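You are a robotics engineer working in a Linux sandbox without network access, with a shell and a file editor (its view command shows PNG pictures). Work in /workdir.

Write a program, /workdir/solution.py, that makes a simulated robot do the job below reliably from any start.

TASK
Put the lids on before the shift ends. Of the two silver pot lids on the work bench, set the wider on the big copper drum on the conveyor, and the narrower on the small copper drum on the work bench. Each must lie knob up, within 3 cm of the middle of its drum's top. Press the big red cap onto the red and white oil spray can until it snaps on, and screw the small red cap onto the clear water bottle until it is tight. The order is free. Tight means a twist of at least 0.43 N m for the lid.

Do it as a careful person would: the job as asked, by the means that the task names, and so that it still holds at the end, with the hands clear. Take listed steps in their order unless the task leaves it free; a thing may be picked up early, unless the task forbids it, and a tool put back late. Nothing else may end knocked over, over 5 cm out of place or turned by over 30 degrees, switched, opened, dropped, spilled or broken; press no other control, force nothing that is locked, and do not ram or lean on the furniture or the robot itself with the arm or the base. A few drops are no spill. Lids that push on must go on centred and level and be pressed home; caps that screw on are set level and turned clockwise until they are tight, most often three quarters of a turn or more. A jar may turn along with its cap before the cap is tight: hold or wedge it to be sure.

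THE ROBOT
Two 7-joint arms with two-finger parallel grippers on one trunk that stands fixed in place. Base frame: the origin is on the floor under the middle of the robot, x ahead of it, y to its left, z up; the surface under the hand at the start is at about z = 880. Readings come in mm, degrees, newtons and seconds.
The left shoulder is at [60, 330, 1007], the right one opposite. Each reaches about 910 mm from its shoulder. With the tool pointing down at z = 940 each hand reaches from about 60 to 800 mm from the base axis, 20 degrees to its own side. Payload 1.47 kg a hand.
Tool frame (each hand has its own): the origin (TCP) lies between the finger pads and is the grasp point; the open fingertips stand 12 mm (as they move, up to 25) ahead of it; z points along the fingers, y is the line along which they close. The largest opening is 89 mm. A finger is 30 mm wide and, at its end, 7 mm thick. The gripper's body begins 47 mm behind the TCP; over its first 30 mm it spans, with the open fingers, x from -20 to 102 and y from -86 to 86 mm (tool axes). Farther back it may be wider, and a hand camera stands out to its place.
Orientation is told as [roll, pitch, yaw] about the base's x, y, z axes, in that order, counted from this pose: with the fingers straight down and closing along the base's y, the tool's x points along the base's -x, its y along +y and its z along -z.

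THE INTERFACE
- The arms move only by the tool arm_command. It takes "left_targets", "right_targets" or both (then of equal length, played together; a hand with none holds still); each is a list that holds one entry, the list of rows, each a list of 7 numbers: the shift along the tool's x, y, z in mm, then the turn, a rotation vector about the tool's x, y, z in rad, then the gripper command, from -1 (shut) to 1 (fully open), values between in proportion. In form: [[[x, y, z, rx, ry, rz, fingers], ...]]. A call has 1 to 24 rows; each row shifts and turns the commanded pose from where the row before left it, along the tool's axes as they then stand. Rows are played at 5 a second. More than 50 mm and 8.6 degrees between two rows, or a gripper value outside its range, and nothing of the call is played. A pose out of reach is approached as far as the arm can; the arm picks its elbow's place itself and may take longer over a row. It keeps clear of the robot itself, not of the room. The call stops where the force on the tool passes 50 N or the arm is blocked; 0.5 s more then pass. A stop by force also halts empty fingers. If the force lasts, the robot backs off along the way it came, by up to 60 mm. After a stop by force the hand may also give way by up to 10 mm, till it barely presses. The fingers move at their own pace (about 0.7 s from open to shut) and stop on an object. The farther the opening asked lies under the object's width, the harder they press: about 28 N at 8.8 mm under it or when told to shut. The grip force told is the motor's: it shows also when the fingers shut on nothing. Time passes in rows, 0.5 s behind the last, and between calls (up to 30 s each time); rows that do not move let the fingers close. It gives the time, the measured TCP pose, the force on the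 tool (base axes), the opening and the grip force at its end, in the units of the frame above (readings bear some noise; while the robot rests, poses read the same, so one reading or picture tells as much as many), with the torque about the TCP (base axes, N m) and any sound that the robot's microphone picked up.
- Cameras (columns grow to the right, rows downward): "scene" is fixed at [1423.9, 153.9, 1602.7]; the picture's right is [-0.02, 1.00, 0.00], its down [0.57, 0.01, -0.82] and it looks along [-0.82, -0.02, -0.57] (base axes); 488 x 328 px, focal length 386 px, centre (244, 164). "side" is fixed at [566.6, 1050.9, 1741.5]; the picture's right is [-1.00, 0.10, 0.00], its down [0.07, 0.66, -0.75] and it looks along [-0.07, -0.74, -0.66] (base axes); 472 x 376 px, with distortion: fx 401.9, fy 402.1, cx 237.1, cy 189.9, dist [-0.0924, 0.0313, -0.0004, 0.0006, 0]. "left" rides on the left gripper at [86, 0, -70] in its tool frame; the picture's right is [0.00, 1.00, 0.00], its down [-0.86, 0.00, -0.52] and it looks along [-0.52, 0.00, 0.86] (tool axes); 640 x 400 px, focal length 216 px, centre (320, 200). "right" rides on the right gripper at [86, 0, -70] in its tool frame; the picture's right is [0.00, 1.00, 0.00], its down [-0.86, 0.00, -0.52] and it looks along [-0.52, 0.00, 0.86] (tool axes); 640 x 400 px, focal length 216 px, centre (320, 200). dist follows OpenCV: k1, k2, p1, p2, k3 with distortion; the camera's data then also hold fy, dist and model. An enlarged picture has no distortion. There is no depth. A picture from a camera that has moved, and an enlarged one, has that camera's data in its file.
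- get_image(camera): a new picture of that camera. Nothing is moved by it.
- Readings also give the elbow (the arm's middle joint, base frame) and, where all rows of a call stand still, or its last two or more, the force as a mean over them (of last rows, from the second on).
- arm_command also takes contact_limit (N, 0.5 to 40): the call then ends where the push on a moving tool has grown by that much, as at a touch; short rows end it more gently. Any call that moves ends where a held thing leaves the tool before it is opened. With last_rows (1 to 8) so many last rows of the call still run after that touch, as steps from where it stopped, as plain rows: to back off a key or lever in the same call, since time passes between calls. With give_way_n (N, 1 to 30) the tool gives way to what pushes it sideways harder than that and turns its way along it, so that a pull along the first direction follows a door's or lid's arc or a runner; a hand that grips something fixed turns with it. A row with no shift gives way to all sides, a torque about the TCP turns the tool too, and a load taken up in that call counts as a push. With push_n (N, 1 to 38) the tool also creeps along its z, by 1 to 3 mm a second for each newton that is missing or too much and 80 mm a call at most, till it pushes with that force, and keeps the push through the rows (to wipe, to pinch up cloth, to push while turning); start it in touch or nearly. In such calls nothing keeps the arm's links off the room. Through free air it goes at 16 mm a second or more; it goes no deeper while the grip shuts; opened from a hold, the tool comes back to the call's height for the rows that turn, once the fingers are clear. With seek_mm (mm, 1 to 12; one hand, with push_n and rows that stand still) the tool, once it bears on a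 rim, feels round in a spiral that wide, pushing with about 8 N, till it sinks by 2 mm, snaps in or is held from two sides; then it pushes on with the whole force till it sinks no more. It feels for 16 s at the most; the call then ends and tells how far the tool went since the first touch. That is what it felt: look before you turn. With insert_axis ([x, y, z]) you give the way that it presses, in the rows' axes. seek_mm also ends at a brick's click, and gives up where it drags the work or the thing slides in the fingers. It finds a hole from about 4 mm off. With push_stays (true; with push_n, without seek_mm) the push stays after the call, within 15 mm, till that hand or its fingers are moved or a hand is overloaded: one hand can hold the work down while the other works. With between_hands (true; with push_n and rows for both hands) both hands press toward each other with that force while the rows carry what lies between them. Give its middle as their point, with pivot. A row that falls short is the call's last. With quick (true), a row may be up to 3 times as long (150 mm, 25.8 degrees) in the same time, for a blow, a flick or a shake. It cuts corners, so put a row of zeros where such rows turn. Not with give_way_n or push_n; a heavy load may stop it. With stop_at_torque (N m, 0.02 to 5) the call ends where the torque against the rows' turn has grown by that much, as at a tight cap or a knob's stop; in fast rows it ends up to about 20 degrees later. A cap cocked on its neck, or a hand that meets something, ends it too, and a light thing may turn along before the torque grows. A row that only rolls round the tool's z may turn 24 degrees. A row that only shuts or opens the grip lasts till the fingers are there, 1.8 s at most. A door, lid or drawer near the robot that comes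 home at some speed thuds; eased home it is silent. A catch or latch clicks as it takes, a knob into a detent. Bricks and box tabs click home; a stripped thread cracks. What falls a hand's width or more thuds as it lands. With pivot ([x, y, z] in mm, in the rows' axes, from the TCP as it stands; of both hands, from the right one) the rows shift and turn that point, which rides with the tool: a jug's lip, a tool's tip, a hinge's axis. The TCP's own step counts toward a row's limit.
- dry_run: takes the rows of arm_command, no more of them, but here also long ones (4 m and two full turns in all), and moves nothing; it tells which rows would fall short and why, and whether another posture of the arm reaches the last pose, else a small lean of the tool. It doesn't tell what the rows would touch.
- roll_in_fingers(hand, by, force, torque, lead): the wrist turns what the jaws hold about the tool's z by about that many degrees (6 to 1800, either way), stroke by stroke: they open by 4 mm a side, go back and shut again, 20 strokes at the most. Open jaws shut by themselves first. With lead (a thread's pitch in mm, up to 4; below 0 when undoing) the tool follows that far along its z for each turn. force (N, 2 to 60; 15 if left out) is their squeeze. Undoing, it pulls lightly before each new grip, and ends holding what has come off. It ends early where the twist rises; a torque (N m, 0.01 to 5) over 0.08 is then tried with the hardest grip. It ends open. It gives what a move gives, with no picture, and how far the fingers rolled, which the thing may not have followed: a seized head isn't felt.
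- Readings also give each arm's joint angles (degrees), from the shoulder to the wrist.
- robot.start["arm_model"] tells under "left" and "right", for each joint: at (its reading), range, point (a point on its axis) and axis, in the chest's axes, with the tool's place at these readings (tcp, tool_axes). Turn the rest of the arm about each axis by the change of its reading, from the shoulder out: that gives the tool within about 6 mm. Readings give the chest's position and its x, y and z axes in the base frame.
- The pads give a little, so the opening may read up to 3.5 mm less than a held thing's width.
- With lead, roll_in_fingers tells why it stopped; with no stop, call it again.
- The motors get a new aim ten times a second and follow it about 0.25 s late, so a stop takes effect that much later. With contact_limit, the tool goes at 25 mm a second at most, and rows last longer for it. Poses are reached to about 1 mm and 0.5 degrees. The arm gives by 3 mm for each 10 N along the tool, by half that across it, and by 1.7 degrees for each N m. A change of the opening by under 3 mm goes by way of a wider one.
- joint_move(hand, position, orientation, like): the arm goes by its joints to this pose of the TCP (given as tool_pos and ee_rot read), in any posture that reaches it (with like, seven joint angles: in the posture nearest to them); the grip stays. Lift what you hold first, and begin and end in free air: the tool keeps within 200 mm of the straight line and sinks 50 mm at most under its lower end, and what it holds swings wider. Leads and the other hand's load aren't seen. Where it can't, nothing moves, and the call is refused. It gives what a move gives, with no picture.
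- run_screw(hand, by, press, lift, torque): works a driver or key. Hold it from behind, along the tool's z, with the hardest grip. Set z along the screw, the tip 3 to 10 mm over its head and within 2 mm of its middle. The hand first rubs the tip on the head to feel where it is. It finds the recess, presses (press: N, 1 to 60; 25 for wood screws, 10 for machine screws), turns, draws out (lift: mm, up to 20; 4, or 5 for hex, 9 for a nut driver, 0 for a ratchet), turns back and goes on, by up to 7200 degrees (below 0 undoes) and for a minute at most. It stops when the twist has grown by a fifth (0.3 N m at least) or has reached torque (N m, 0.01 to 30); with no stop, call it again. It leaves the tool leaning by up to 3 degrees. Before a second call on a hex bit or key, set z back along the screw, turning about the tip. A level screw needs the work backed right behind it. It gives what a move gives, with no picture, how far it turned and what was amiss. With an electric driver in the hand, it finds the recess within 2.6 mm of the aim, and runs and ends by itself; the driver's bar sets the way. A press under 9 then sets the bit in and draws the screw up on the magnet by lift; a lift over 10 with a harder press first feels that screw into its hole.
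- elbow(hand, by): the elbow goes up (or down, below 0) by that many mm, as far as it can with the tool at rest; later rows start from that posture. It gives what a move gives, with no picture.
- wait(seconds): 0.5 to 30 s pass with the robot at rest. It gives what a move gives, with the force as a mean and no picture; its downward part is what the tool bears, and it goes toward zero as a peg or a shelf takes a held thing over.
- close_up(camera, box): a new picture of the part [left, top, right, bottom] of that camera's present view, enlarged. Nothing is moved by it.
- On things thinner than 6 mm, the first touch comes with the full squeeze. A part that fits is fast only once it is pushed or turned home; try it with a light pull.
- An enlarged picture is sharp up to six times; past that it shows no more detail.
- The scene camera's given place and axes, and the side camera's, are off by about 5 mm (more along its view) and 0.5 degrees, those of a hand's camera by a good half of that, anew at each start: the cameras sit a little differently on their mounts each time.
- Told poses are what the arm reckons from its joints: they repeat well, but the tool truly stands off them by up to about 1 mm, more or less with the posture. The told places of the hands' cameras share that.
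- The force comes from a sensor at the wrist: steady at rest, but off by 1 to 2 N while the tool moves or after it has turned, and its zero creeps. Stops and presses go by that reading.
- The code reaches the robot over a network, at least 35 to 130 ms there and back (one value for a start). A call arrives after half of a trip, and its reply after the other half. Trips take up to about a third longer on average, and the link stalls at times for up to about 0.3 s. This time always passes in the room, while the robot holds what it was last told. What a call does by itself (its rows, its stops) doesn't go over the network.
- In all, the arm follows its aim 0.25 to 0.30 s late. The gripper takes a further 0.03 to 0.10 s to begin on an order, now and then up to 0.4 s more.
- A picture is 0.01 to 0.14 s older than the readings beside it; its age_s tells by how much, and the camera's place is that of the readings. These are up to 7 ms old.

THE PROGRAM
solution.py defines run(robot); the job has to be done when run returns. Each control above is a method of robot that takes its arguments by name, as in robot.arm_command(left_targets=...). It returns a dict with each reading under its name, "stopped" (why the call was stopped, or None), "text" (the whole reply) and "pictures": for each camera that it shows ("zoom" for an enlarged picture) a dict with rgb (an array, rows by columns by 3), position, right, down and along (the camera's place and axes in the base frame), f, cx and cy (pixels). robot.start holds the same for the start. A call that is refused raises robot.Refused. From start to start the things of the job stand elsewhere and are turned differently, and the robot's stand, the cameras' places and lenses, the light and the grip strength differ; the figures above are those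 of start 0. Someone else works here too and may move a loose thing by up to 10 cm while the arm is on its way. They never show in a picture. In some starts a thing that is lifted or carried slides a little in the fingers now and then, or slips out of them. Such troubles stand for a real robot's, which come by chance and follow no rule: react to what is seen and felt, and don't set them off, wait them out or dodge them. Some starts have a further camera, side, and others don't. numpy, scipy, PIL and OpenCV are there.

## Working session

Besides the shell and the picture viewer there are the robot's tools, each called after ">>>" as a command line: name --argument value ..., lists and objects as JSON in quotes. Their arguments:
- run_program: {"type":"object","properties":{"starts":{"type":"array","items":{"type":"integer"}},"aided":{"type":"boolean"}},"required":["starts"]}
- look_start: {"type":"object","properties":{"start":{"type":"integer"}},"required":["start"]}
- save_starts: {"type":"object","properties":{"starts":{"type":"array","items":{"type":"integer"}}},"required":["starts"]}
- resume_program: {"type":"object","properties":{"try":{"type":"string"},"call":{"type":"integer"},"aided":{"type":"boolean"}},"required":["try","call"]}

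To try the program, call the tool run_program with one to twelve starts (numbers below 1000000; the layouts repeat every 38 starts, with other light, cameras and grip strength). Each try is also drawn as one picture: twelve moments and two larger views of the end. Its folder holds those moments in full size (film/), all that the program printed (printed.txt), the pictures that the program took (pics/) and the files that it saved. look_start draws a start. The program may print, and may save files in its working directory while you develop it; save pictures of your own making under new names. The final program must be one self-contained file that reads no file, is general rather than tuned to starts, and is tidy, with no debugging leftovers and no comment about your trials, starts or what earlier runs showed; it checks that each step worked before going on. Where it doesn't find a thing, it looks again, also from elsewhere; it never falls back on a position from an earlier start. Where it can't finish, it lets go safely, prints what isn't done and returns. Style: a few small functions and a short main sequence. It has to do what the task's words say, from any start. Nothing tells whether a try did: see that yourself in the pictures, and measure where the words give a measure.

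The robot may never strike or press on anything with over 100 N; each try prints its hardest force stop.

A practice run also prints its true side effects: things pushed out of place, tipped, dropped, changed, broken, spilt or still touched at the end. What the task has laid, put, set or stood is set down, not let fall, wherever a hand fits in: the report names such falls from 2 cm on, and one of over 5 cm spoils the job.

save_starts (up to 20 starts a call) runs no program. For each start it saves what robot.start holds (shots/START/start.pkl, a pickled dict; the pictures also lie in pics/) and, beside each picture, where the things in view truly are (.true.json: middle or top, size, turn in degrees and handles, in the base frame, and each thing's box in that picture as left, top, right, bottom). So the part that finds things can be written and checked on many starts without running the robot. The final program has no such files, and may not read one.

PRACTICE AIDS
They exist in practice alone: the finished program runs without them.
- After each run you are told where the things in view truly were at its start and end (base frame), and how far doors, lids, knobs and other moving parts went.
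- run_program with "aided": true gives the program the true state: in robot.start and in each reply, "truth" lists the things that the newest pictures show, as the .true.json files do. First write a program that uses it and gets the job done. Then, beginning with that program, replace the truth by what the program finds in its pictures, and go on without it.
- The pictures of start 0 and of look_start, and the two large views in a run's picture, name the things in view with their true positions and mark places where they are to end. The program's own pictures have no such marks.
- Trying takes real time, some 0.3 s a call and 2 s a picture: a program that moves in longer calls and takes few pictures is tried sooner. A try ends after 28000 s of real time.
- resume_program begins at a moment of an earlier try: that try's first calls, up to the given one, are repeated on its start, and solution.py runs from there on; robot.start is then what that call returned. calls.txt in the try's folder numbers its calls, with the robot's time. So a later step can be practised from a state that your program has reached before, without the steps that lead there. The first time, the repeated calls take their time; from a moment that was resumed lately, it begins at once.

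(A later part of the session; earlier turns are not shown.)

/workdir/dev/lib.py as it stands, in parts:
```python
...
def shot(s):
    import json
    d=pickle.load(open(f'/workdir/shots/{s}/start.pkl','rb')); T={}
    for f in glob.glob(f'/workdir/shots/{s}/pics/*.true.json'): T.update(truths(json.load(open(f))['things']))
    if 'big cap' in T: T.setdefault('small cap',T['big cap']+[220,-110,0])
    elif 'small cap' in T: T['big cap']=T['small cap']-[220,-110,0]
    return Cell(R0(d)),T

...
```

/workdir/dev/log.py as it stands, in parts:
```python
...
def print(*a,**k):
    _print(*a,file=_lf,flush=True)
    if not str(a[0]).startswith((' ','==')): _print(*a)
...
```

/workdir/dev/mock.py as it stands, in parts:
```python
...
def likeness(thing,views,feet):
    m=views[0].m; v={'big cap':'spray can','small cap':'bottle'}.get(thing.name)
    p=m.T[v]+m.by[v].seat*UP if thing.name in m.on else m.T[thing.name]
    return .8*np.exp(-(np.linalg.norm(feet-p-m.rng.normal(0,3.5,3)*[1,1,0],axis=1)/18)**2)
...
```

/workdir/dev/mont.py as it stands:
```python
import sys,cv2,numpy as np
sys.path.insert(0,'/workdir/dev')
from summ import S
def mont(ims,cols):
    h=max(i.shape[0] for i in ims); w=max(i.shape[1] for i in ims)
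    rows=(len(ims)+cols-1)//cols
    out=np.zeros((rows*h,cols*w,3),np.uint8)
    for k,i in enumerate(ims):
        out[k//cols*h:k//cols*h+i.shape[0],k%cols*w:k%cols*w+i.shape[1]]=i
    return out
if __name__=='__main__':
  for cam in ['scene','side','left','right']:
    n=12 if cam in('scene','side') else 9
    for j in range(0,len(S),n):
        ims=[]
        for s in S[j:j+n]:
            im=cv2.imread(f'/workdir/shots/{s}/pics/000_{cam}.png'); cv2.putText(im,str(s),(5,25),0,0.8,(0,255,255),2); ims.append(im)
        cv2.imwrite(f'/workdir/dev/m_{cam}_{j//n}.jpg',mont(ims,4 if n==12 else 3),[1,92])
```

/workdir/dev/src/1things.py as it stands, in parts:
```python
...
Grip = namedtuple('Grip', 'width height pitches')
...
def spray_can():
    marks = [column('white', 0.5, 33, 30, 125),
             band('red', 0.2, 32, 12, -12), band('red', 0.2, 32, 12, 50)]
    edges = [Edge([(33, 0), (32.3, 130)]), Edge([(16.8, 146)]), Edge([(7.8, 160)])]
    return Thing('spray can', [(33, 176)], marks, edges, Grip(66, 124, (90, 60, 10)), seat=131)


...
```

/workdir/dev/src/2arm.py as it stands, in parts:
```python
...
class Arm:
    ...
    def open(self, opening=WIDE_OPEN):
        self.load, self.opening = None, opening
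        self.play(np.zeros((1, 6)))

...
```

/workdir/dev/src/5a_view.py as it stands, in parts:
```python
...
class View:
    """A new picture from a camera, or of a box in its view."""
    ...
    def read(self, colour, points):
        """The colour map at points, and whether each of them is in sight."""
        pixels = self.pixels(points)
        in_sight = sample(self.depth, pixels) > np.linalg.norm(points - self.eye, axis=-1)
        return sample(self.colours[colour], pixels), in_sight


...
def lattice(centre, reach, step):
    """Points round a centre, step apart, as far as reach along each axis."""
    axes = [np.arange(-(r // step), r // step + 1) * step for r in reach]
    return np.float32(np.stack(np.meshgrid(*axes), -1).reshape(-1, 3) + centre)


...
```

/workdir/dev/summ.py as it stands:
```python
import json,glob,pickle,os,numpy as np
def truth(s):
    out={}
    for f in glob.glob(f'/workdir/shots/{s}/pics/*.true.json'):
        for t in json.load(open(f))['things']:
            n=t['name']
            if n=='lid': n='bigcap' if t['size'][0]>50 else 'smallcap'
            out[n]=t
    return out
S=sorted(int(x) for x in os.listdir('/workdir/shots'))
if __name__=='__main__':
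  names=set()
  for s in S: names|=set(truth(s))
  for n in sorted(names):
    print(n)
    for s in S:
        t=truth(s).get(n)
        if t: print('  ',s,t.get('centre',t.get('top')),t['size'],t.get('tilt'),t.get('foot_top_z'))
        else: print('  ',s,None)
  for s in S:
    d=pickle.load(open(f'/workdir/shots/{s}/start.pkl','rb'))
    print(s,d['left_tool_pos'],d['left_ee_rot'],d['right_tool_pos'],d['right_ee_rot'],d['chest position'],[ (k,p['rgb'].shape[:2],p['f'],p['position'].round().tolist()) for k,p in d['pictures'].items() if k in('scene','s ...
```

```bash
cd /workdir/dev && cat src/3plan.py src/4cell.py src/5a_view.py src/5b_find.py
```

```text
# ---------------------------------------------------------------- planning

Plan = namedtuple('Plan', 'score arm route work sweep blockers')


def trace(arm, joints, paths, groups, load):
    """Predict how the arm runs along paths of poses.

    Returns the postures on the way, and for each path its least gap to each group of solids
    and a cost, which is infinite where the arm can't follow.
    """
    solids, starts = np.vstack(groups), np.cumsum([0] + [len(g) for g in groups[:-1]])
    least = np.full((len(paths), len(groups)), 1e3)
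    cost, slack, postures = np.zeros(len(paths)), np.full(len(paths), 25.0), [joints]
    for a, b in zip(paths.swapaxes(0, 1), paths.swapaxes(0, 1)[1:]):
        length = np.linalg.norm((b - a) / [28, 28, 28, 9, 9], axis=1)
        count = int(length.max()) + 1
        for part in np.arange(1, count + 1) / count:
            live, joints = np.isfinite(cost), joints.copy()
            joints[live], miss = arm.follow(joints[live], (a + part * (b - a))[live])
            body = arm.solids(joints[live], load)
            near = np.minimum.reduceat(gaps(body, solids).min(1), starts, axis=1)
            least[live] = np.minimum(least[live], near)
            lowest = np.where(body[..., 5] > 25, body[..., 2] - body[..., 5], 2e3).min(1)
            cost[live] += np.where((miss > 1) | (lowest < BENCH + 15), np.inf, 0)
            swing = np.abs(joints - postures[-1]).max(1)
            room = np.minimum(joints - arm.limits[0], arm.limits[1] - joints).min(1)
            slack = np.minimum(slack, room + 25 * (len(postures) < 3))
            cost += np.where((swing > 3 + 22 * length / count) | (slack < 8), np.inf, swing / 25)
            postures.append(joints)
        cost += length / 4
    return np.stack(postures, 1), least, cost + (25 - slack) / 2


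def routes(arm, goals):
    """A random way from the present pose to each goal: up, by way of a pose between, down."""
    count = len(goals)
    start = np.tile(arm.pose(), (count, 1))
    first, last = start.copy(), goals.copy()
    spread = RANDOM.choice([0, 0.3, 1], (count, 1))
    level = np.maximum(RANDOM.uniform(BENCH + 50, BENCH + 380, count), goals[:, 2] - 120)
    first[:, 2], last[:, 2] = np.maximum(first[:, 2], level), np.maximum(last[:, 2], level)
    for pose in first, last:
        inward = (arm.shoulder[:2] - pose[:, :2]) / arm.distance(pose)[:, None]
        rise = pose[:, 2] - (start if pose is first else goals)[:, 2]
        pose[:, :2] += inward * (rise * RANDOM.choice([0, 0.5, 1], count))[:, None]
    detour = RANDOM.normal(0, [70, 70, 50, 25, 0 if arm.load else 20], (count, 5))
    detour[:, 2] = np.abs(detour[:, 2])
    between = (first + last) / 2 + spread * detour
    between[:, 4] = np.minimum(between[:, 4], 95)
    return np.stack([start, first, between, last, goals], 1)


def plan(arm, options, touched, margin, tries, load=None, movable=()):
    """The best of several sequences of poses, with a route to its first pose; or None.

    Within a sequence the hand may come up to the touched things and carries the load.
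    Movable things may be in the way, at a price; the plan names them as its blockers.
    """
    cell = arm.cell
    things = cell.standing()
    other = cell.other(arm)
    fixed = np.vstack([POST, other.solids(other.reading('joint angles'))[0, 1::2] + np.eye(6)[5] * 12])
    groups = [t.solids() for t in things] + [fixed]
    soft = np.array([t in movable for t in things] + [False])
    spared = np.array([t in touched for t in things] + [False])

    def merit(least, cost):
        blocked = soft & (least < margin + 5)
        gap = np.where(blocked, 1e3, least).min(1)
        return np.where(gap < margin, -np.inf, np.minimum(gap, 45) - cost), blocked

    works = np.array(options)[np.arange(max(tries, len(options))) % len(options)]
    ways = routes(arm, works[:, 0])
    joints = np.tile(arm.reading('joint angles'), (len(ways), 1))
    on_way, least, cost = trace(arm, joints, ways, groups, arm.load)
    at_start = np.array([gaps(arm.solids(joints[0], arm.load)[0], g).min() for g in groups])
    score, blocked = merit(np.where(least > at_start - 1, 1e3, least), cost)
    keep = np.flatnonzero(np.isfinite(score))
    if not len(keep):
        return None
    at_work, least, cost = trace(arm, on_way[keep, -1], works[keep], groups, load or arm.load)
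    more, also = merit(np.where(spared, 1e3, least), cost)
    blocked = blocked[keep] | also
    score = score[keep] + more - 100 * blocked.sum(1)
    best = score.argmax()
    if not np.isfinite(score[best]):
        return None
    sweep = np.vstack([*arm.solids(on_way[keep[best]]), *arm.solids(at_work[best], load)])
    return Plan(score[best], arm, ways[keep[best], 1:], works[keep[best]], sweep,
                [t for t, hit in zip(things, blocked[best]) if hit])


def best_plan(arms, pitches, options, touched=(), **terms):
    """The best plan for options(arm, pitch), with the earliest pitch that needs nothing moved."""
    for margin, tries in (12, 200), (3, 600):
        plans = []
        for pitch in pitches:
            plans += filter(None, [plan(arm, options(arm, pitch), touched, margin, tries, **terms)
                                   for arm in arms])
            if not all(way.blockers for way in plans):
                break
        if plans:
            return max(plans, key=lambda way: way.score)
    raise Trouble('there is no clear way' + ''.join(f' to the {t.name}' for t in touched[:1]))


# ---------------------------------------------------------------- the work cell

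class Cell:
    """The robot, and what is known of the things around it."""

    def __init__(self, robot):
        self.robot, self.now = robot, dict(robot.start)
        self.cameras = list(robot.start['pictures'])
        self.arms = [Arm(self, 'left'), Arm(self, 'right')]
        self.drums = [copper_drum('big drum', 120, 144), copper_drum('small drum', 100, 120)]
        self.lids = [pot_lid('wide lid', 87.5, (30, 22, 38)), pot_lid('narrow lid', 70, (90, 65, 40))]
        self.bottle, self.can = water_bottle(), spray_can()
        self.caps = {self.can: red_cap('big cap', [(33, 0), (32.4, 42.5), (31.4, 45)], 34),
                     self.bottle: red_cap('small cap', [(17.2, 0), (17.2, 19.5), (16.3, 21.4)], 26)}
        self.things = [*self.drums, *self.lids, self.bottle, self.can, *self.caps.values()]
        self.bench = []
        self.homes = {}

    def call(self, name, **arguments):
        try:
            reply = getattr(self.robot, name)(**arguments)
        except self.robot.Refused as refusal:
            raise Trouble(f'{name} was refused: {refusal}') from refusal
        self.now.update(reply)
        self.can.closed |= 'snap' in reply['text'].partition('heard:')[2]
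        return reply

    def other(self, arm):
        return self.arms[arm is self.arms[0]]

    def loose(self):
        """The things that are neither in a hand nor on a vessel."""
        taken = [arm.load for arm in self.arms] + [vessel.cap for vessel in self.caps]
        return [thing for thing in self.things if thing not in taken]

    def standing(self):
        return [thing for thing in self.loose() if thing.foot is not None]


# ---------------------------------------------------------------- pictures

class View:
    """A new picture from a camera, or of a box in its view."""

    def __init__(self, cell, camera, box=None):
        if box is None:
            self.picture = cell.call('get_image', camera=camera)['pictures'][camera]
        else:
            self.picture = cell.call('close_up', camera=camera, box=box)['pictures']['zoom']
        picture = self.picture
        self.size = np.array(picture['rgb'].shape[1::-1])
        self.eye = np.float32(picture['position'])
        self.axes = np.float32([picture['right'], picture['down'], picture['along']])
        self.focal = np.float32([picture['f'], picture.get('fy', picture['f'])])
        self.centre = np.float32([picture['cx'] - 0.5, picture['cy'] - 0.5])
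        self.colours = colour_maps(picture['rgb'])
        self.depth = self.depth_of(np.vstack(
            [arm.solids(arm.reading('joint angles'), arm.load, arm.reading('finger_gap'))[0]
             for arm in cell.arms])) + 1e4 * (box is not None)

    def pixels(self, points):
        local = (np.float32(points) - self.eye) @ self.axes.T
        flat = local[..., :2] / np.maximum(local[..., 2:], 0.01)
        if 'dist' in self.picture:
            k1, k2 = map(float, self.picture['dist'][:2])
            square = np.minimum((flat ** 2).sum(-1, keepdims=True), 2)
            flat *= 1 + k1 * square + k2 * square ** 2
        return flat * self.focal + self.centre

    def depth_of(self, solids):
        """How far each pixel sees before it meets one of the solids."""
        coarse = np.dstack(np.meshgrid(*[np.arange(1.5, n, 4) for n in self.size]))
        rays = np.insert((coarse - self.centre) / self.focal, 2, 1, axis=2) @ self.axes
        toward = solids[:, :3] - self.eye
        grazing = (toward ** 2).sum(1) - (np.hypot(solids[:, 3], solids[:, 4]) + solids[:, 5]) ** 2
        along = rays / np.linalg.norm(rays, axis=2, keepdims=True) @ toward[grazing > 0].T
        depth = np.where(along > np.sqrt(grazing[grazing > 0]), along, 1e4).min(2)
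        return cv2.resize(np.float32(depth), tuple(self.size), interpolation=cv2.INTER_NEAREST)

    def read(self, colour, points):
        """The colour map at points, and whether each of them is in sight."""
        pixels = self.pixels(points)
        in_sight = sample(self.depth, pixels) > np.linalg.norm(points - self.eye, axis=-1)
        return sample(self.colours[colour], pixels), in_sight


def sample(image, pixels):
    return cv2.remap(image, pixels, None, cv2.INTER_LINEAR)


def colour_maps(rgb):
    """How much each pixel has of each colour, whatever the exposure and the colour cast."""
    rgb = cv2.GaussianBlur(np.float32(rgb), None, 0.8)
    some = rgb[::8, ::8].reshape(-1, 3) + 5
    cast = np.clip(np.median(some / some.mean(1, keepdims=True), axis=0), 0.9, 1.1)
    r, g, b = cv2.split(rgb / cast)
    return {'red': np.maximum(r - g - 2 * np.maximum(g - b, 0), 0) / (r + 40),
            'copper': np.clip((r - g) / (r + 15), 0.05, 0.25),
            'teal': cv2.dilate(np.maximum((np.minimum(g, b) - r) / (g + 30), 0.1), None),
            'white': np.log(np.minimum(r, np.minimum(g, b)) + 15),
            'any': rgb / 255}


def outline(eye, feet, angles, profile):
    """Points on the outline of a round body as the eye sees it, for each place of its foot.

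    The profile lists (radius, height); the angles count from the side that faces the eye.
    """
    angles, profile = np.radians(np.float32(angles)), np.float32(profile)
    profile = np.broadcast_to(profile, (len(angles), *profile.shape[-2:]))
    toward = np.float32(eye - feet)[:, None]
    nearer = np.linalg.norm(toward[..., :2], axis=2) * np.cos(angles)
    spread = (profile[..., 0] - nearer[..., None]) / (toward[..., 2:] - profile[..., 1])
    radius, height = profile[np.arange(len(angles)), spread.argmax(2)].transpose(2, 0, 1)
    turn = angles + np.arctan2(toward[..., 1], toward[..., 0])
    return feet[:, None] + np.dstack([radius * np.cos(turn), radius * np.sin(turn), height])


def likeness(thing, views, feet):
    """How well the views show the thing's marks, from 0 to 1, for each place of its foot."""
    scores = []
    for mark in thing.marks:
        total, seen = 0, 0.6
        for view in views:
            inner, here = view.read(mark.colour, outline(view.eye, feet, mark.angles, mark.inner))
            outer, there = view.read(mark.colour, outline(view.eye, feet, mark.angles, mark.outer))
            total += (here * there * np.clip((inner - outer) / mark.contrast, -0.5, 1)).mean(1)
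            seen += (here * there).mean(1)
        scores.append(np.maximum(total / seen, 0))
    return np.prod(scores, axis=0) ** (1 / len(scores))


def sharpness(edges, view, feet, width):
    """How clearly a view shows the edges, from 0 to 1, for each place of the foot."""
    scores = []
    for edge in edges:
        (inner, here), (outer, there) = [
            view.read(edge.colour, outline(view.eye, feet, around(edge.arc, 72),
                                           np.add(edge.profile, [step, 0])))
            for step in (-width, width)]
        contrast = np.linalg.norm(np.atleast_3d(inner - outer), axis=2)
        scores.append((here * there * contrast / (contrast + 0.15)).mean(1))
    return np.mean(scores, axis=0)


def lattice(centre, reach, step):
    """Points round a centre, step apart, as far as reach along each axis."""
    axes = [np.arange(-(r // step), r // step + 1) * step for r in reach]
    return np.float32(np.stack(np.meshgrid(*axes), -1).reshape(-1, 3) + centre)


def fit(edges, view, foot, reach):
    """The place within reach of foot where the edges match a view best, and how well."""
    pixel = np.linalg.norm(foot + edges[0].profile[-1][1] * UP - view.eye) / view.focal[0]
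    reach, step = np.array(reach, float), max(reach) / 9
    while step > 0.04:
        feet = lattice(foot, reach, step)
        scores = sharpness(edges, view, feet, max(0.7 * step, 1.3 * pixel))
        foot, reach, step = feet[scores.argmax()], 1.7 * step * (reach > 0), step / 3
    return np.float64(foot), scores.max()


# ---------------------------------------------------------------- finding things

LOOKOUTS = [(470, 230, 0), (360, 120, -70), (480, 420, 45), (330, 300, 0)]
SEEN = 0.33


def apart(a, b):
    return np.linalg.norm((a - b)[..., :2], axis=-1)


def locate(cell, thing, views, feet):
    """The one of these places at which the views show a thing best, and how well they do."""
    feet, free = feet * [1, 1, 0] + BENCH * UP, True
    for other in cell.standing():
        if other in cell.drums and thing not in cell.drums:
            feet[apart(feet, other.foot) < other.radius, 2] += other.height
        elif cell.things.index(other) < cell.things.index(thing):
            free &= apart(feet, other.foot) > 0.8 * (other.radius + thing.radius)
    scores = likeness(thing, views, np.float32(feet)) * free
    best = scores.argmax()
    weights = (apart(feet, feet[best]) < 25) * np.maximum(scores - 0.7 * scores[best], 1e-9)
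    return np.r_[np.average(feet[:, :2], 0, weights), feet[best, 2]], scores[best]


def look_around(cell, lookout):
    """Find all things anew, also from a lookout (x, y, heading) of the left hand and its mirror."""
    x, y, heading = lookout
    views = []
    for arm in cell.arms:
        go(arm, np.array([x, y * arm.sign, arm.ready[2], heading * arm.sign, 90]))
        views.append(View(cell, arm.side))
        retire(arm)
    views += [View(cell, camera) for camera in cell.cameras]
    for thing in cell.things:
        thing.foot = None
    for thing in cell.things:
        if thing in cell.loose():
            foot, score = locate(cell, thing, views, lattice([580, 100, 0], [450, 800, 0], 10))
            thing.foot = foot if score > SEEN else None
        if thing in cell.caps and thing.foot is not None:
            seats = lattice(thing.point(thing.seat), [15, 15, 0], 5)
            cap = cell.caps[thing]
            thing.cap = cap if thing.closed or likeness(cap, views, seats).max() > 0.45 else None
    cell.bench = cell.bench or [t.foot for t in cell.standing() if t is not cell.drums[0]]


def survey(cell):
    """Follow the things that have been moved; return those that can't be seen."""
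    views, unseen = [View(cell, camera) for camera in cell.cameras], []
    for thing in cell.standing():
        _, stayed = locate(cell, thing, views, lattice(thing.foot, [10, 10, 0], 5))
        foot, moved = locate(cell, thing, views, lattice(thing.foot, [130, 130, 0], 10))
        if moved > max(SEEN, 1.5 * stayed):
            thing.foot = foot
        elif stayed < SEEN / 2:
            unseen.append(thing)
    return unseen


def close_fit(arm, edges, foot, reach):
    """Where the hand's camera sees the edges of a thing near foot, and from where."""
    view = View(arm.cell, arm.side)
    corners = lattice(foot, [reach, reach, 0], reach)
    pixels = view.pixels(np.hstack([outline(view.eye, corners, around(180, 12), edge.profile)
                                    for edge in edges]))
    box = np.clip([pixels.min((0, 1)), pixels.max((0, 1))], 0, view.size).astype(int)
    if (box[1] - box[0]).min() < 20:
        return foot, 0, view.eye
    view = View(arm.cell, arm.side, box.ravel().tolist())
    return *fit(edges, view, foot, [reach, reach, 14]), view.eye


def measure(arm, thing):
    """Take the place of a standing thing from a close look at it."""
    top, rise = (thing.cap, thing.seat - 1) if thing.cap else (thing, 0)
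    foot, score, eye = close_fit(arm, top.edges, thing.point(rise), 26)
    if score < 0.35:
        raise Trouble(f'the {top.name} is not where it seemed to be')
    sight = foot + top.edges[0].profile[-1][1] * UP - eye
    thing.foot = foot - rise * UP + sight * (thing.foot[2] + rise - foot[2]) / sight[2]


def in_hand(arm):
    """Where the foot of the held thing is seen, counted from the TCP."""
    arm.cell.call('wait', seconds=0.5)
    thing, tcp = arm.load, arm.pose()[:3]
    foot, score, _ = close_fit(arm, thing.edges, tcp - thing.grip.height * UP, 18)
    if score < 0.3:
        raise Trouble(f'the {thing.name} sits askew in the fingers')
    return foot - tcp
```

```bash
cd /workdir/dev && cat src/6steps.py src/7main.py
```

```text
# ---------------------------------------------------------------- handling

def grasps(arm, point, pitch):
    """The poses of a pitch in which the hand could take hold at a point."""
    turns = range(-135, 136, 15) if pitch > 60 else range(-100, 101, 10)
    return [shifted(np.r_[point, arm.bearing(point) + turn, pitch], back=4 * (pitch < 15))
            for turn in turns]


def way_in(pose):
    """The poses in which the hand looks at a thing, lines up with it and takes it."""
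    if pose[4] < 15:
        return [shifted(pose, 130, 85), shifted(pose, 0, 85), pose]
    if pose[4] < 50:
        return [shifted(pose, 110, 60), shifted(pose, 45, 12), pose]
    return [shifted(pose, 70, 30), shifted(pose, 55), pose]


def go(arm, pose):
    arm.travel(best_plan([arm], [pose[4]], lambda *_: [[pose]]).route)


def retire(arm):
    """Let go, and take the arm to its ready pose."""
    if arm.opening < WIDE_OPEN:
        arm.open()
    arm.back_out()
    if np.abs(arm.pose() - arm.ready).max() > 10:
        go(arm, arm.ready)
        arm.cell.call('joint_move', hand=arm.side, position=arm.reading('tool_pos').tolist(),
                      orientation=arm.reading('ee_rot').tolist(), like=[0, -13, -13, 76, -3, 117, 81])


def approach(arms, thing, pitches, options, also_touched=(), load=None):
    """Clear the way and bring a hand to the first pose of one of options(arm, pitch).

    Returns the arm and the poses, shifted to where the thing is seen from there.
    """
    cell = arms[0].cell
    for _ in range(6):
        idle = all(arm.opening == WIDE_OPEN for arm in cell.arms)
        movable = [vessel for vessel in cell.caps if idle and vessel is not thing]
        way = best_plan(arms, pitches, options, [thing, *also_touched], load=load, movable=movable)
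        if way.blockers:
            retire(way.arm)
            relocate(cell, way.blockers[0], free_spots(cell, way.blockers[0], way.sweep))
            continue
        arms, before = [way.arm], {t: t.foot for t in cell.standing()}
        way.arm.travel(way.route)
        survey(cell)
        if thing.grip and thing.foot is before[thing]:
            measure(way.arm, thing)
        if all(apart(t.foot, foot) < 14 for t, foot in before.items()):
            return way.arm, list(way.work + np.r_[thing.foot - before[thing], 0, 0])
    raise Trouble(f'the hand does not get to the {thing.name}')


def take(cell, thing, onward, also_touched=()):
    """Take hold of a thing so that the hand can go on through one of onward(arm, grasp)."""
    def options(arm, pitch):
        return [way_in(grasp) + poses for grasp in grasps(arm, thing.point(thing.grip.height), pitch)
                for poses in onward(arm, grasp)]

    arm, poses = approach(cell.arms, thing, thing.grip.pitches, options, also_touched, thing)
    arm.reach_in(poses[:3])
    arm.squeeze(thing)
    arm.load = thing
    return arm, poses[3:]


def set_down(arm, pose):
    """Lower the load from over the pose till it stands, let go of it and look where it is."""
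    thing = arm.load
    arm.way_out = [arm.pose()]
    if not any(abs(arm.touch_down(pose)) < slack for slack in (6, 22)):
        raise Trouble(f'the {thing.name} finds no footing')
    arm.open()
    thing.foot = pose[:3] - thing.grip.height * UP
    arm.way_out = way_in(pose)[:2]
    arm.back_out()
    measure(arm, thing)


def free_spots(cell, thing, sweep=(), suits=None):
    """Spots among the things on the bench where a thing stands clear of them and of the sweep."""
    solids = np.vstack([*sweep, *[t.solids() for t in cell.standing() if t is not thing]])
    solids = solids[solids[:, 2] < BENCH + thing.height + 130]
    spots = RANDOM.dirichlet([0.3] * len(cell.bench), 500) @ cell.bench * [1, 1, 0] + BENCH * UP
    room = np.minimum([gaps(thing.solids(spot), solids).min() for spot in spots], 70)
    order = np.argsort(apart(spots, thing.foot) / 12 - room)
    chosen = []
    for spot in spots[order][room[order] > 25]:
        if all(apart(spot, other) > 35 for other in chosen) and (not suits or suits(spot)):
            chosen.append(spot)
    if not chosen:
        raise Trouble(f'there is no free spot for the {thing.name}')
    return chosen[:8]


def relocate(cell, thing, spots):
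    """Carry a thing low over the bench to one of the spots, without turning it."""
    def onward(arm, grasp):
        ends = [grasp + np.r_[spot - thing.foot, 0, 0] for spot in spots]
        return [[shifted(grasp, rise), shifted(end, rise), *way_in(end)[::-1]]
                for end in ends for rise in (22, 85)]

    arm, poses = take(cell, thing, onward)
    cell.homes.setdefault(thing, thing.foot)
    arm.way_out = []
    arm.travel(poses[:2], 20)
    set_down(arm, poses[2])
    retire(arm)


def put_down(arm):
    """Set the load down on a free spot of the bench."""
    def options(arm, pitch):
        return [[shifted(pose, 45), pose] for spot in spots
                for pose in grasps(arm, spot + arm.load.grip.height * UP, pitch)]

    arm.back_out()
    spots = free_spots(arm.cell, arm.load)
    way = best_plan([arm], [arm.pose()[4]], options)
    arm.travel(way.route)
    set_down(arm, way.work[-1])


# ---------------------------------------------------------------- the caps

def search_pattern(count=25):
    """Points (ahead, aside) of a honeycomb, from its middle outward and sooner ahead than aside."""
    points = lattice([0, 0, 0], [6, 3, 0], 1)[:, :2] @ [[1, 0], [0.5, 0.87]]
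    return points[np.argsort(np.linalg.norm(points * [0.6, 1], axis=1))[:count]]


def set_cap(cell, vessel):
    """Take a vessel's cap and lower it onto its seat; return the arm, which still holds it."""
    cap = cell.caps[vessel]

    def options(arm, pitch):
        return [[shifted(pose, 60, 60), shifted(pose, 50), pose]
                for pose in grasps(arm, vessel.point(vessel.seat + cap.grip.height), pitch)]

    def onward(arm, grasp):
        over = min((poses[1] for poses in options(arm, grasp[4])), key=lambda p: abs(p[3] - grasp[3]))
        between = np.r_[(grasp[:2] + 2 * over[:2]) / 3, over[2:]]
        return [[shifted(grasp, 70), between, over]]

    arm, _ = take(cell, cap, onward, [vessel])
    misread = in_hand(arm)[2] + arm.pose()[2] - cap.foot[2]
    arm.back_out()
    _, poses = approach([arm], vessel, [round(arm.pose()[4])], options)
    arm.way_out = poses[:2]
    ahead, aside = frame(np.r_[poses[2][:4], 90])[:3, :2].T
    for x, y in search_pattern() * cap.radius / 12:
        seat = vessel.point(vessel.seat + misread) + x * ahead + y * aside
        pose = np.r_[seat - in_hand(arm), poses[2][3:]]
        arm.move(np.r_[pose[:2], arm.pose()[2], pose[3:]], 12)
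        short = arm.touch_down(pose)
        if abs(short) < 6:
            return arm
        if short < 0:
            break
        arm.move(shifted(arm.pose(), 5))
    raise Trouble(f'the {cap.name} does not slip onto the {vessel.name}')


def leave_cap(arm, vessel):
    """Let go of a cap that sits on its vessel, and look whether it has stayed there."""
    arm.open()
    vessel.cap = arm.cell.caps[vessel]
    arm.back_out()
    measure(arm, vessel)


def press_cap(arm, force):
    arm.move(shifted(arm.pose(), -40), 2, contact_limit=force)
    arm.move(shifted(arm.pose(), 1))


def close_can(cell):
    """Press the big cap on; where it sits on the can but has not snapped, with the fingertips."""
    def options(arm, pitch):
        return [way_in(pose) for pose in grasps(arm, can.point(can.height + 40), pitch)]

    can = cell.can
    if can.cap:
        arm, poses = approach(cell.arms, can, (90, 72), options)
        arm.open(20)
        arm.reach_in(poses)
        press_cap(arm, 35)
    else:
        arm = set_cap(cell, can)
        press_cap(arm, 18)
        leave_cap(arm, can)
    if not can.closed:
        raise Trouble('the big cap has not snapped on')


def holders(cell, spot):
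    """The arms that can hold the bottle at a spot while the other one reaches its cap."""
    return [arm for arm in cell.arms
            if arm.distance(spot) < 830 and 200 < cell.other(arm).distance(spot) < 550]


def hold_bottle(cell):
    """Hold the bottle from the side, where both arms reach it; return the arm that is free."""
    def options(arm, pitch):
        return [way_in(pose) for pose in grasps(arm, bottle.point(bottle.grip.height), pitch)]

    bottle = cell.bottle
    arm, poses = approach(holders(cell, bottle.foot), bottle, bottle.grip.pitches, options)
    arm.reach_in(poses)
    arm.squeeze(bottle)
    return cell.other(arm)


def screw_cap(arm, bottle):
    """Turn the cap till it is tight.  Seen from opposite sides, the camera's errors cancel."""
    def options(arm, pitch):
        poses = grasps(arm, bottle.point(bottle.seat + bottle.cap.grip.height - 2), pitch)
        return [[shifted(pose, 50) + [0, 0, 0, turn, 0], shifted(pose, 50), pose]
                for pose in poses[4:-4] for turn in (-180, 180)]

    _, poses = approach([arm], bottle, [90], options)
    first = bottle.foot
    arm.move(poses[1])
    measure(arm, bottle)
    arm.reach_in([np.r_[(first + bottle.foot)[:2] / 2, pose[2:]] for pose in poses[1:]])
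    arm.squeeze(bottle.cap)
    for _ in range(2):
        reply = arm.cell.call('roll_in_fingers', hand=arm.side, by=720, lead=3, torque=0.6)
        if reply['stopped']:
            break
    if 'torque asked' not in (reply['stopped'] or ''):
        raise Trouble(f"the small cap has not become tight ({reply['stopped']})")
    bottle.closed, bottle.grip = True, Grip(bottle.cap.grip.width, 244, (90, 65, 40))


def close_bottle(cell):
    bottle = cell.bottle
    if not holders(cell, bottle.point(0)):
        relocate(cell, bottle, free_spots(cell, bottle, suits=lambda spot: holders(cell, spot)))
    if not bottle.cap:
        arm = set_cap(cell, bottle)
        leave_cap(arm, bottle)
        retire(arm)
    screw_cap(hold_bottle(cell), bottle)


# ---------------------------------------------------------------- the pot lids

def lies_on(lid, drum):
    return (lid.foot is not None and drum.foot is not None
            and np.linalg.norm(lid.foot - drum.point(drum.height)) < 22)


def lay_lid(cell, lid, drum):
    def options(arm, pitch):
        top = drum.point(drum.height + lid.grip.height)
        short = np.clip(arm.distance(top) - 884, 0, 15)
        return [way_in(shifted(pose, back=short))[1:] for pose in grasps(arm, top, pitch)
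                if arm.distance(top) < 750 or abs(pose[3] - arm.bearing(top)) < 1]

    def onward(arm, grasp):
        ends = min(options(arm, grasp[4]), key=lambda poses: abs(poses[0][3] - grasp[3]))
        return [[shifted(grasp, max(ends[0][2] - grasp[2], 0), 40), *ends]]

    arm, poses = take(cell, lid, onward, [drum])
    arm.back_out()
    _, poses = approach([arm], drum, [poses[0][4]], options)
    set_down(arm, poses[-1])
    measure(arm, drum)
    if not lies_on(lid, drum):
        raise Trouble(f'the {lid.name} lies off the middle of the {drum.name}')


def misplaced(cell):
    """The things that were moved aside and are not back yet."""
    return [thing for thing, home in cell.homes.items()
            if thing.foot is None or apart(thing.foot, home) > 30]


def put_back(cell):
    thing = misplaced(cell)[-1]
    relocate(cell, thing, [cell.homes[thing]])


# ---------------------------------------------------------------- the job

TRIES = 5


def pending(cell):
    """The steps that are still to be done, by name."""
    steps = {}
    if not cell.can.closed:
        steps['press the big cap onto the spray can'] = close_can
    if not cell.bottle.closed:
        steps['screw the small cap onto the bottle'] = close_bottle
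    for lid, drum in zip(cell.lids, cell.drums):
        if not lies_on(lid, drum):
            steps[f'lay the {lid.name} on the {drum.name}'] = partial(lay_lid, lid=lid, drum=drum)
    if misplaced(cell):
        steps['put back what was moved aside'] = put_back
    return steps


def clear_hands(cell):
    """Set down what a hand still holds, and take both out of the way, the upper one first."""
    for arm in sorted(cell.arms, key=lambda arm: -arm.pose()[2]):
        if arm.load:
            put_down(arm)
        retire(arm)


def run(robot):
    cell, tries, troubles, unsure = Cell(robot), Counter(), 0, True
    while troubles < 5 * TRIES:
        try:
            clear_hands(cell)
            if unsure or survey(cell):
                look_around(cell, LOOKOUTS[troubles % len(LOOKOUTS)])
            name = next((name for name in pending(cell) if tries[name] < TRIES), None)
            if not name:
                break
            tries[name] += 1
            pending(cell)[name](cell)
            unsure = False
        except Trouble as trouble:
            print(f'Looking again, as {trouble}.')
            troubles, unsure = troubles + 1, True
    for name in pending(cell):
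        print(f'Not done: {name}.')
```

```bash
cd /workdir/dev && cat mock.py log.py lib.py
```

```text
# kinematic mock: mock.py layouts faults seeds [v]
import sys,os; os.environ['OMP_NUM_THREADS']='1'
import lib
from lib import *
from summ import S
from multiprocessing import Pool
import traceback,io,contextlib
class Mock:
    Refused=KeyError
    def __init__(s,n,faults,seed):
        c,s.T=shot(n); s.start=c.robot.start; s.c=c; s.rng=np.random.default_rng(seed*100+n); s.t=0; s.held={}; s.on={}; s.notes=[]; s.mingap=(99,''); s.pics=0
        s.by={t.name:t for t in c.things}; s.home=dict(s.T); s.shift=s.T['big cap']-[330,80,880]
        s.moves=sorted(s.rng.uniform(30,300,faults.count('m'))); s.drops=faults.count('d'); s.snapped=False; s.tight=False
    def sync(s,a,q):
        T=a.links(q[None])[0,6]@a.tool; n=s.c.now; n[a.side+'_joint angles']=q; n[a.side+'_tool_pos']=T[:3,3]
        n[a.side+'_ee_rot']=Rotation.from_matrix(T[:3,:3]*[-1,1,-1]).as_euler('xyz',degrees=True)
        if a.side in s.held: nm,off=s.held[a.side]; s.T[nm]=T[:3,3]+off
    def reply(s,stopped=None,text=''): return dict({k:v for k,v in s.c.now.items() if k.startswith(('left_','right_'))},stopped=stopped,text=text,time_s=s.t)
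    def free(s,nm,p,m=10):
        q=p-s.shift; t=s.by[nm]
        return 185+.5*t.radius<q[0]<672-t.radius and -290+t.radius<q[1]<620 and all(gaps(t.solids(p),s.by[o].solids(f)).min()>m for o,f in s.T.items() if o!=nm and o not in s.on) and all(gaps(t.solids(p),a.solids(a.reading('joint angles'))[0]).min()>m for a in s.c.arms)
    def floor(s,nm):
        p=s.T[nm]; v={'big cap':'spray can','small cap':'bottle'}.get(nm)
        if v and apart(p,s.T[v])<30: return s.T[v][2]+s.by[v].seat+15*(apart(p,s.T[v])>(1.1 if v=='bottle' else 4))
        return max([880]+[880+d.height for d in s.c.drums if apart(p,s.T[d.name])<d.radius])
    def arm_command(s,left_targets=None,right_targets=None,contact_limit=None):
        a=s.c.arms[left_targets is None]; rows=np.array((left_targets or right_targets)[0]); s.t+=.6; text=''; n=s.c.now
        assert len(rows)<=24 and np.linalg.norm(rows[:,:3],axis=1).max()<50 and np.linalg.norm(rows[:,3:6],axis=1).max()<.15
        F=a.frame(); want=(rows[0,6]+1)*44.5; tcp=F[:3,3]
        if want<1 and a.side not in s.held and n[a.side+'_finger_gap']>1:
            n[a.side+'_finger_gap']=0
            for nm,p in s.T.items():
                if nm not in s.on and apart(p,tcp)<15 and 0<tcp[2]-p[2]<s.by[nm].height+10 and 'drum' not in nm:
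                    n[a.side+'_finger_gap']=34 if nm=='bottle' and tcp[2]>1100 else s.by[nm].grip.width-1; s.held[a.side]=(nm,p-tcp)
        elif want>1:
            n[a.side+'_finger_gap']=want
            if a.side in s.held:
                nm=s.held.pop(a.side)[0]; z=s.floor(nm)
                if s.T[nm][2]-z>10: s.notes.append(f'FELL {nm}')
                s.T[nm]=np.r_[s.T[nm][:2],z]
                if 'cap' in nm and z>1005 and z!=1024: s.on[nm]=1
        for r in rows:
            s.t+=.2; D=np.eye(4); D[:3,3]=r[:3]; D[:3,:3]=Rotation.from_rotvec(r[3:6]).as_matrix(); F=F@D
            pose=np.r_[F[:3,3],np.degrees(np.arctan2(F[0,1],-F[1,1])),np.degrees(np.arctan2(-F[2,2],F[2,0]))]
            q=a.reading('joint angles')[None]
            for _ in range(2): q,miss=a.follow(q,pose[None])
            if miss>2 or (q<a.limits[0]).any() or (q>a.limits[1]).any(): s.notes.append(f'REACH {a.side} {pose.round()}'); return s.reply()
            s.sync(a,q[0]); nm=s.held.get(a.side,[None])[0]
            body=a.solids(q,None,n[a.side+'_finger_gap'])[0]
            if nm: body=np.vstack([body,s.by[nm].solids(s.T[nm])])
            for o,p in s.T.items():
                if o in s.on or o==nm or apart(p,pose)<(100 if pose[4]<50 else 65): continue
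                g=gaps(body,s.by[o].solids(p)).min(); s.mingap=min(s.mingap,(round(float(g)),f'{a.side} {o} t{s.t:.0f}'))
            if nm and contact_limit and s.T[nm][2]<s.floor(nm)+.5 and (F[:3,:3]@r[:3])[2]<0:
                if nm=='big cap' and contact_limit>10: text='heard: snap'; s.snapped=True
                return s.reply('touch',text)
            if nm and s.drops and s.T[nm][2]>890 and s.rng.random()<.01:
                for k in range(1,99):
                    p=np.r_[s.T[nm][:2]+s.rng.normal(0,3*k,2),880]
                    if s.free(nm,p,0) or s.T[nm][2]<910: break
                s.T[nm]=p; s.held.pop(a.side); n[a.side+'_finger_gap']=0; s.drops-=1; s.notes.append(f'drop {nm}'); return s.reply('left the tool')
            if s.moves and s.t>s.moves[0]:
                o=s.rng.choice([t.name for t in s.c.things[2:]]); an=s.rng.uniform(0,7); p=s.T[o]+s.rng.uniform(40,100)*np.array([np.cos(an),np.sin(an),0])
                if o not in s.on and p[2]<885 and s.free(o,p,20) and all(np.linalg.norm(b.pose()[:3]-s.T[o])>280 for b in s.c.arms): s.home[o]=s.home[o]+p-s.T[o]; s.T[o]=p; s.moves.pop(0); s.notes.append(f'move {o} t{s.t:.0f}')
        return s.reply()
    def wait(s,seconds): s.t+=seconds; return s.reply()
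    def joint_move(s,hand,position,orientation,like):
        a=s.c.arms[hand=='right']; q=np.array([like],float)
        for _ in range(3): q,_=a.follow(q,a.pose()[None])
        s.sync(a,q[0]); s.t+=1.5; return s.reply()
    def roll_in_fingers(s,hand,**k): s.t+=25; s.tight=len(s.held)==2; s.held.pop(hand); s.c.now[hand+'_finger_gap']=51; return s.reply('the twist at the wrist rose to the torque asked for','fingers rolled: 270')
class V:
    def __init__(s,cell,camera,box=None): s.m=cell.robot; s.m.pics+=1
def likeness(thing,views,feet):
    m=views[0].m; v={'big cap':'spray can','small cap':'bottle'}.get(thing.name)
    p=m.T[v]+m.by[v].seat*UP if thing.name in m.on else m.T[thing.name]
    return .8*np.exp(-(np.linalg.norm(feet-p-m.rng.normal(0,3.5,3)*[1,1,0],axis=1)/18)**2)
def close_fit(arm,edges,foot,reach):
    m=arm.cell.robot; m.pics+=2; t=next(t for t in arm.cell.things if t.edges is edges); v={'big cap':'spray can','small cap':'bottle'}.get(t.name)
    p=m.T[v]+(m.by[v].seat-1)*UP if t.name in m.on else m.T[t.name]
    return p+m.rng.normal(0,.6,3)*(arm.load is not t),.6*(np.abs(p-foot).max()<reach+4),arm.pose()[:3]+100*UP
lib.View,lib.likeness,lib.close_fit=V,likeness,close_fit
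_rel,_plan=lib.relocate,lib.plan
def relocate(cell,thing,*a,**k): cell.robot.notes.append('>'+thing.name[-3:]); print('== relocate',thing.name); return _rel(cell,thing,*a,**k)
def plan(arm,options,touched,margin,*a,**k):
    w=_plan(arm,options,touched,margin,*a,**k); print(f'  t{arm.cell.robot.t:.0f} plan',arm.side,[t.name for t in touched],'pitch',options[0][0][4],'margin',margin,w and (round(w.score),[b.name for b in w.blockers],w.work[min(2,len(w.work)-1)].round(),w.work[-1].round())); return w
lib.relocate,lib.plan=relocate,plan
def one(a):
    n,faults,seed=a; m=Mock(n,faults,seed); lib.RANDOM=np.random.default_rng(seed); t=time.time(); out=io.StringIO()
    with contextlib.redirect_stdout(out):
        try: lib.run(m)
        except Exception: print('CRASH',traceback.format_exc()[-600:])
    L=out.getvalue().splitlines(); e=[round(float(np.linalg.norm(m.T[l.name]-m.T[d.name]-d.height*UP))) for l,d in zip(m.c.lids,m.c.drums)]+[round(float(apart(m.T[v],m.home[v]))) for v in('bottle','spray can')]
    ok=m.snapped and m.tight and max(e[:2])<30
    return f"{n}/{seed} {'ok ' if ok else 'BAD'} {m.t:.0f}s cpu{time.time()-t:.0f} p{m.pics} {e} {m.mingap if m.mingap[0]<10 else ''} {' '.join(m.notes[:12])} "+('\n'+'\n'.join(L) if len(sys.argv)>4 else str(dict(Counter(l.replace('Looking again, as ','') for l in L if not l.startswith((' ','==')) or 'CRASH' in out.getvalue() and 'plan' not in l)) or ''))
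if __name__=='__main__':
    N=[s for s in S if s<38] if sys.argv[1]=='all' else map(int,sys.argv[1].split(','))
    with Pool(2) as p:
        for r in p.imap(one,[(n,sys.argv[2],int(k)) for n in N for k in sys.argv[3].split(',')]): print(r,flush=True)


# ---- logging and recording (development only)
import pickle,time as _time,traceback as _tb
_print=print; _lf=open('log.txt','w')
def print(*a,**k):
    _print(*a,file=_lf,flush=True)
    if not str(a[0]).startswith((' ','==')): _print(*a)
np.set_printoptions(precision=1,suppress=True,linewidth=220)
_N={'metal lid':'wide lid','small pot lid':'narrow lid','drum small top':'small drum','second copper drum top':'big drum','penetrating oil can':'spray can','rinse water bottle':'bottle'}
_T={}; _tilt={}; _n=[0]
def _absorb(r):
    for t in r.get('truth') or []:
        n=_N.get(t['name']) or (t['name']=='lid' and ('big cap' if max(t['size'])>55 else 'small cap'))
        if n: _T[n]=np.r_[t.get('centre',t.get('top'))[:2],880 if 'drum' in n else t['foot_top_z'][0]]; _tilt[n]=t.get('tilt',0)
_call=Cell.call; _rec=[]
def _logged(self,name,**a):
    _n[0]+=1; r=_call(self,name,**a)
    if not _T: _absorb(self.robot.start)
    if name in('get_image','close_up'):
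        _absorb(r)
        p=dict(r['pictures']['zoom' if name=='close_up' else a['camera']]); p['rgb']=cv2.imencode('.png',p['rgb'])[1]
        _rec.append(dict(cam=a['camera'],zoom=name=='close_up',pic=p,tag=getattr(self,'tag',''),truth=r.get('truth'),T=dict(_T),
            now={k:v for k,v in self.now.items() if k not in('pictures','truth','text')},
            arms={m.side:(m.opening,m.load and m.load.name) for m in self.arms},feet={t.name:t.foot for t in self.loose()}))
    elif name!='wait':
        h=a.get('hand') or ('left' if 'left_targets' in a else 'right'); arm=self.arms[h=='right']
        extra=[l for l in r['text'].split('\n') if not l.startswith(('left_','right_','chest','time_s','stopped')) and 'joints allow' not in l and l!=r['stopped']]
        print(f"  #{_n[0]} [{r['time_s']:.0f}] {name[:3]} {h[0]} {arm.pose()} F{np.round(r.get(h+'_mean force',r[h+'_contact_force']),1)} Mz{r[h+'_ft_torque'][2]} gap {r[h+'_finger_gap']} q{np.round(r[h+'_joint angles']).astype(int)}",a.get('contact_limit',''),(r['stopped'] or '').replace('the force on the tool changed by as much','TOUCH')[:90],extra or '')
    return r
Cell.call=_logged
def _wrap(name,after=None,tag=None):
    f=globals()[name]
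    def g(*a,**k):
        cell=a[0] if isinstance(a[0],Cell) else getattr(a[0],'cell',None)
        if tag: cell.tag=tag(*a)
        if not after: print('==',name,*[getattr(x,'name',getattr(x,'side','')) for x in (*a,*k.values())])
        else: old={t:t.foot for t in cell.things}
        r=f(*a,**k)
        if after: after(r,old,*a)
        return r
    globals()[name]=g
def _errs(cell): return ' '.join(f"{t.name}:{'None' if t.foot is None else round(np.linalg.norm(t.foot-_T[t.name])) if t.name in _T else t.foot.round()}"+(f' TILT{_tilt[t.name]}' if (_tilt.get(t.name) or 0)>3 else '') for t in cell.loose())
_wrap('plan',lambda w,o,arm,options,touched,margin,*a:print('  plan',arm.side,[t.name for t in touched],'pitch',options[0][0][4],'margin',margin,w and (round(w.score),[b.name for b in w.blockers])))
_wrap('survey',lambda r,o,cell:print('  survey @%d'%len(_rec),_errs(cell),*[f'UNSEEN {t.name}' for t in r],*[f'MOVED {t.name} {t.foot-o[t]}' for t in cell.standing() if t.foot is not o[t]]),lambda *a:'survey')
_wrap('look_around',lambda r,o,cell,*a:print('  around @%d'%len(_rec),_errs(cell)),lambda *a:'around')
_wrap('measure',lambda r,o,arm,t:print('  measure',t.name,t.foot,'err',t.foot-_T.get(t.name,t.foot)),lambda arm,t:'measure '+(t.cap or t).name)
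_wrap('in_hand',lambda r,o,arm:print('  in hand',r@arm.frame()[:3,:3]),lambda arm:'held '+arm.load.name)
def _fit(r,o,arm,edges,foot,reach):
    n=arm.cell.tag.split(' ',1)[1]; _rec[-1]['fit']=(foot,reach,r[0],r[1])
    print('  fit @%d'%(len(_rec)-1),arm.side,arm.cell.tag,'score %.2f'%r[1],'raw err',(r[0]-_T.get(n,r[0]))@arm.frame()[:3,:3],'tilt',_tilt.get(n))
_wrap('close_fit',_fit)
for _f in 'close_can close_bottle lay_lid put_back relocate put_down hold_bottle screw_cap'.split(): _wrap(_f)
_run=run
def run(robot):
    t=_time.time()
    if NOSIDE and int(robot.start['pictures']['scene']['position'][0]*10)%2: robot.start['pictures'].pop('side',None); print('  no side')
    try: _run(robot)
    finally:
        s=dict(robot.start); pickle.dump((s,_rec),open('rec.pkl','wb')); print('real',round(_time.time()-t))
NOSIDE=True
import sys,time,pickle,glob; sys.path.insert(0,'/workdir/dev')
for _f in sorted(glob.glob('/workdir/dev/src/*.py')): exec(compile(open(_f).read(),_f,'exec'))
from mont import mont
np.set_printoptions(precision=2,suppress=True,linewidth=220)
NAMES={'metal lid':'wide lid','small pot lid':'narrow lid','drum small top':'small drum','second copper drum top':'big drum','penetrating oil can':'spray can','rinse water bottle':'bottle'}
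def truths(L):
    out={}
    for t in L or []:
        n=NAMES.get(t['name']) or (t['name']=='lid' and ('big cap' if max(t['size'])>55 else 'small cap'))
        if n: out[n]=np.r_[t.get('centre',t.get('top'))[:2],880 if 'drum' in n else t['foot_top_z'][0]]
    return out
class R0:
    Refused=KeyError
    def __init__(s,start): s.start=start; s.pics=dict(start['pictures'])
    def get_image(s,camera): return {'pictures':s.pics,'text':''}
    def close_up(s,camera,box): return {'pictures':{'zoom':s.pics[camera]},'text':''}
def load(run):
    s,rec=pickle.load(open(f'/workdir/runs/{run}/rec.pkl','rb')); return Cell(R0(s)),rec
def view(cell,r):
    cell.now.update(r['now'])
    for a in cell.arms:
        a.opening=r['arms'][a.side][0]; a.load=next((t for t in cell.things if t.name==r['arms'][a.side][1]),None)
    cell.robot.pics[r['cam']]=dict(r['pic'],rgb=cv2.imdecode(r['pic']['rgb'],1)); return View(cell,r['cam'],[0] if r['zoom'] else None)

def shot(s):
    import json
    d=pickle.load(open(f'/workdir/shots/{s}/start.pkl','rb')); T={}
    for f in glob.glob(f'/workdir/shots/{s}/pics/*.true.json'): T.update(truths(json.load(open(f))['things']))
    if 'big cap' in T: T.setdefault('small cap',T['big cap']+[220,-110,0])
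    elif 'small cap' in T: T['big cap']=T['small cap']-[220,-110,0]
    return Cell(R0(d)),T

def alltruth(cell,rec):
    T=truths(cell.robot.start.get('truth'))
    for r in rec[:10]: T={**truths(r['truth']),**T}
    if 'big cap' in T: T.setdefault('small cap',T['big cap']+[220,-110,0])
    elif 'small cap' in T: T['big cap']=T['small cap']-[220,-110,0]
    return T
def crop(v,f,h,txt,w=80):
    e=v.eye-f-h/2*UP; e/=np.linalg.norm(e); r=np.cross(UP,e); r/=np.linalg.norm(r); u=np.cross(e,r)
    a,b=np.meshgrid(np.arange(-w,w,1.),np.arange(130,-130,-1.)); im=sample(v.picture['rgb'],v.pixels(f+h/2*UP+a[...,None]*r+b[...,None]*u))[...,::-1].copy()
    cv2.putText(im,txt,(2,12),0,0.4,(0,255,255),1); return im
import os
LOOK=sorted(r for r in os.listdir('/workdir/runs') if r[:3] in('014','015'))
```

```bash
cd /workdir/dev && python3 - <<'E'
import re
p='src/5b_find.py'; s=open(p).read()
s=s.replace("return np.linalg.norm((a - b)[..., :2], axis=-1)","return np.linalg.norm(a[..., :2] - b[..., :2], axis=-1)")
open(p,'w').write(s)
p='src/1things.py'; s=open(p).read()
s=s.replace("Grip(66, 124,","Grip(66, 133,")
open(p,'w').write(s)
E
time timeout 560 python3 mock.py 0,1,2,3 - 0
```

```text
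0/0 ok  246s cpu10 p100 [13, 2, 0, 0] (-9, 'left spray can t48') REACH left [ 884.    9. 1099.  -21.   30.] multiprocessing.pool.RemoteTraceback: 
"""
Traceback (most recent call last):
  File "/workdir/dev/mock.py", line 89, in one
    n,faults,seed=a; m=Mock(n,faults,seed); lib.RANDOM=np.random.default_rng(seed); t=time.time(); out=io.StringIO()
                       ~~~~^^^^^^^^^^^^^^^
  File "/workdir/dev/mock.py", line 12, in __init__
    s.by={t.name:t for t in c.things}; s.home=dict(s.T); s.shift=s.T['big cap']-[330,80,880]
                                                                 ~~~^^^^^^^^^^^
KeyError: 'big cap'
"""

The above exception was the direct cause of the following exception:

Traceback (most recent call last):
  File "/workdir/dev/mock.py", line 99, in <module>
    for r in p.imap(one,[(n,sys.argv[2],int(k)) for n in N for k in sys.argv[3].split(',')]): print(r,flush=True)
             ~~~~~~^^^^^^^^^^^^^^^^^^^^^^^^^^^^^^^^^^^^^^^^^^^^^^^^^^^^^^^^^^^^^^^^^^^^^^^^^
KeyError: 'big cap'

real	0m10.094s
user	0m16.363s
sys	0m3.369s
```

```bash
cd /workdir/dev && cat > t20.py <<'E'
from lib import *
from summ import S
out={}
for n in [s for s in S if s<38]:
    c,T=shot(n)
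    if 'big cap' not in T:
        views=[View(c,k) for k in c.cameras]
        big,small=c.caps.values()
        sh=lattice([0,0,0],[300,400,0],50)
        sc=likeness(big,views,np.float32(sh+[330,80,880]))+likeness(small,views,np.float32(sh+[550,-30,880]))
        o=np.argsort(-sc)
        print(n,sh[o[0]],sc[o[:2]]); out[n]=sh[o[0]]+[330,80,880]
    else: out[n]=T['big cap']
pickle.dump(out,open('caps.pkl','wb')); print({k:tuple((v-[330,80,880])[:2].round().astype(int).tolist()) for k,v in out.items()})
E
OMP_NUM_THREADS=1 python3 t20.py
```

```text
1 [  50. -100.    0.] [1.54 0.37]
{0: (0, 0), 1: (50, -100), 2: (50, -200), 3: (50, -250), 4: (50, -250), 6: (50, -150), 7: (0, -200), 8: (0, -150), 9: (100, -100), 10: (0, -100), 11: (0, -150), 12: (50, -100), 13: (0, -200), 14: (50, -150), 15: (0, -200), 16: (0, -100), 17: (0, -300), 18: (0, -200), 19: (0, 0), 20: (0, -150), 21: (50, -250), 22: (50, 50), 23: (50, -350), 24: (50, -200), 25: (50, -150), 26: (50, 50), 28: (50, -100), 29: (100, -150), 30: (0, -200), 31: (0, -200), 32: (50, -200), 33: (50, -150), 34: (50, 150), 35: (50, -150), 36: (50, -50), 37: (0, 0)}
```

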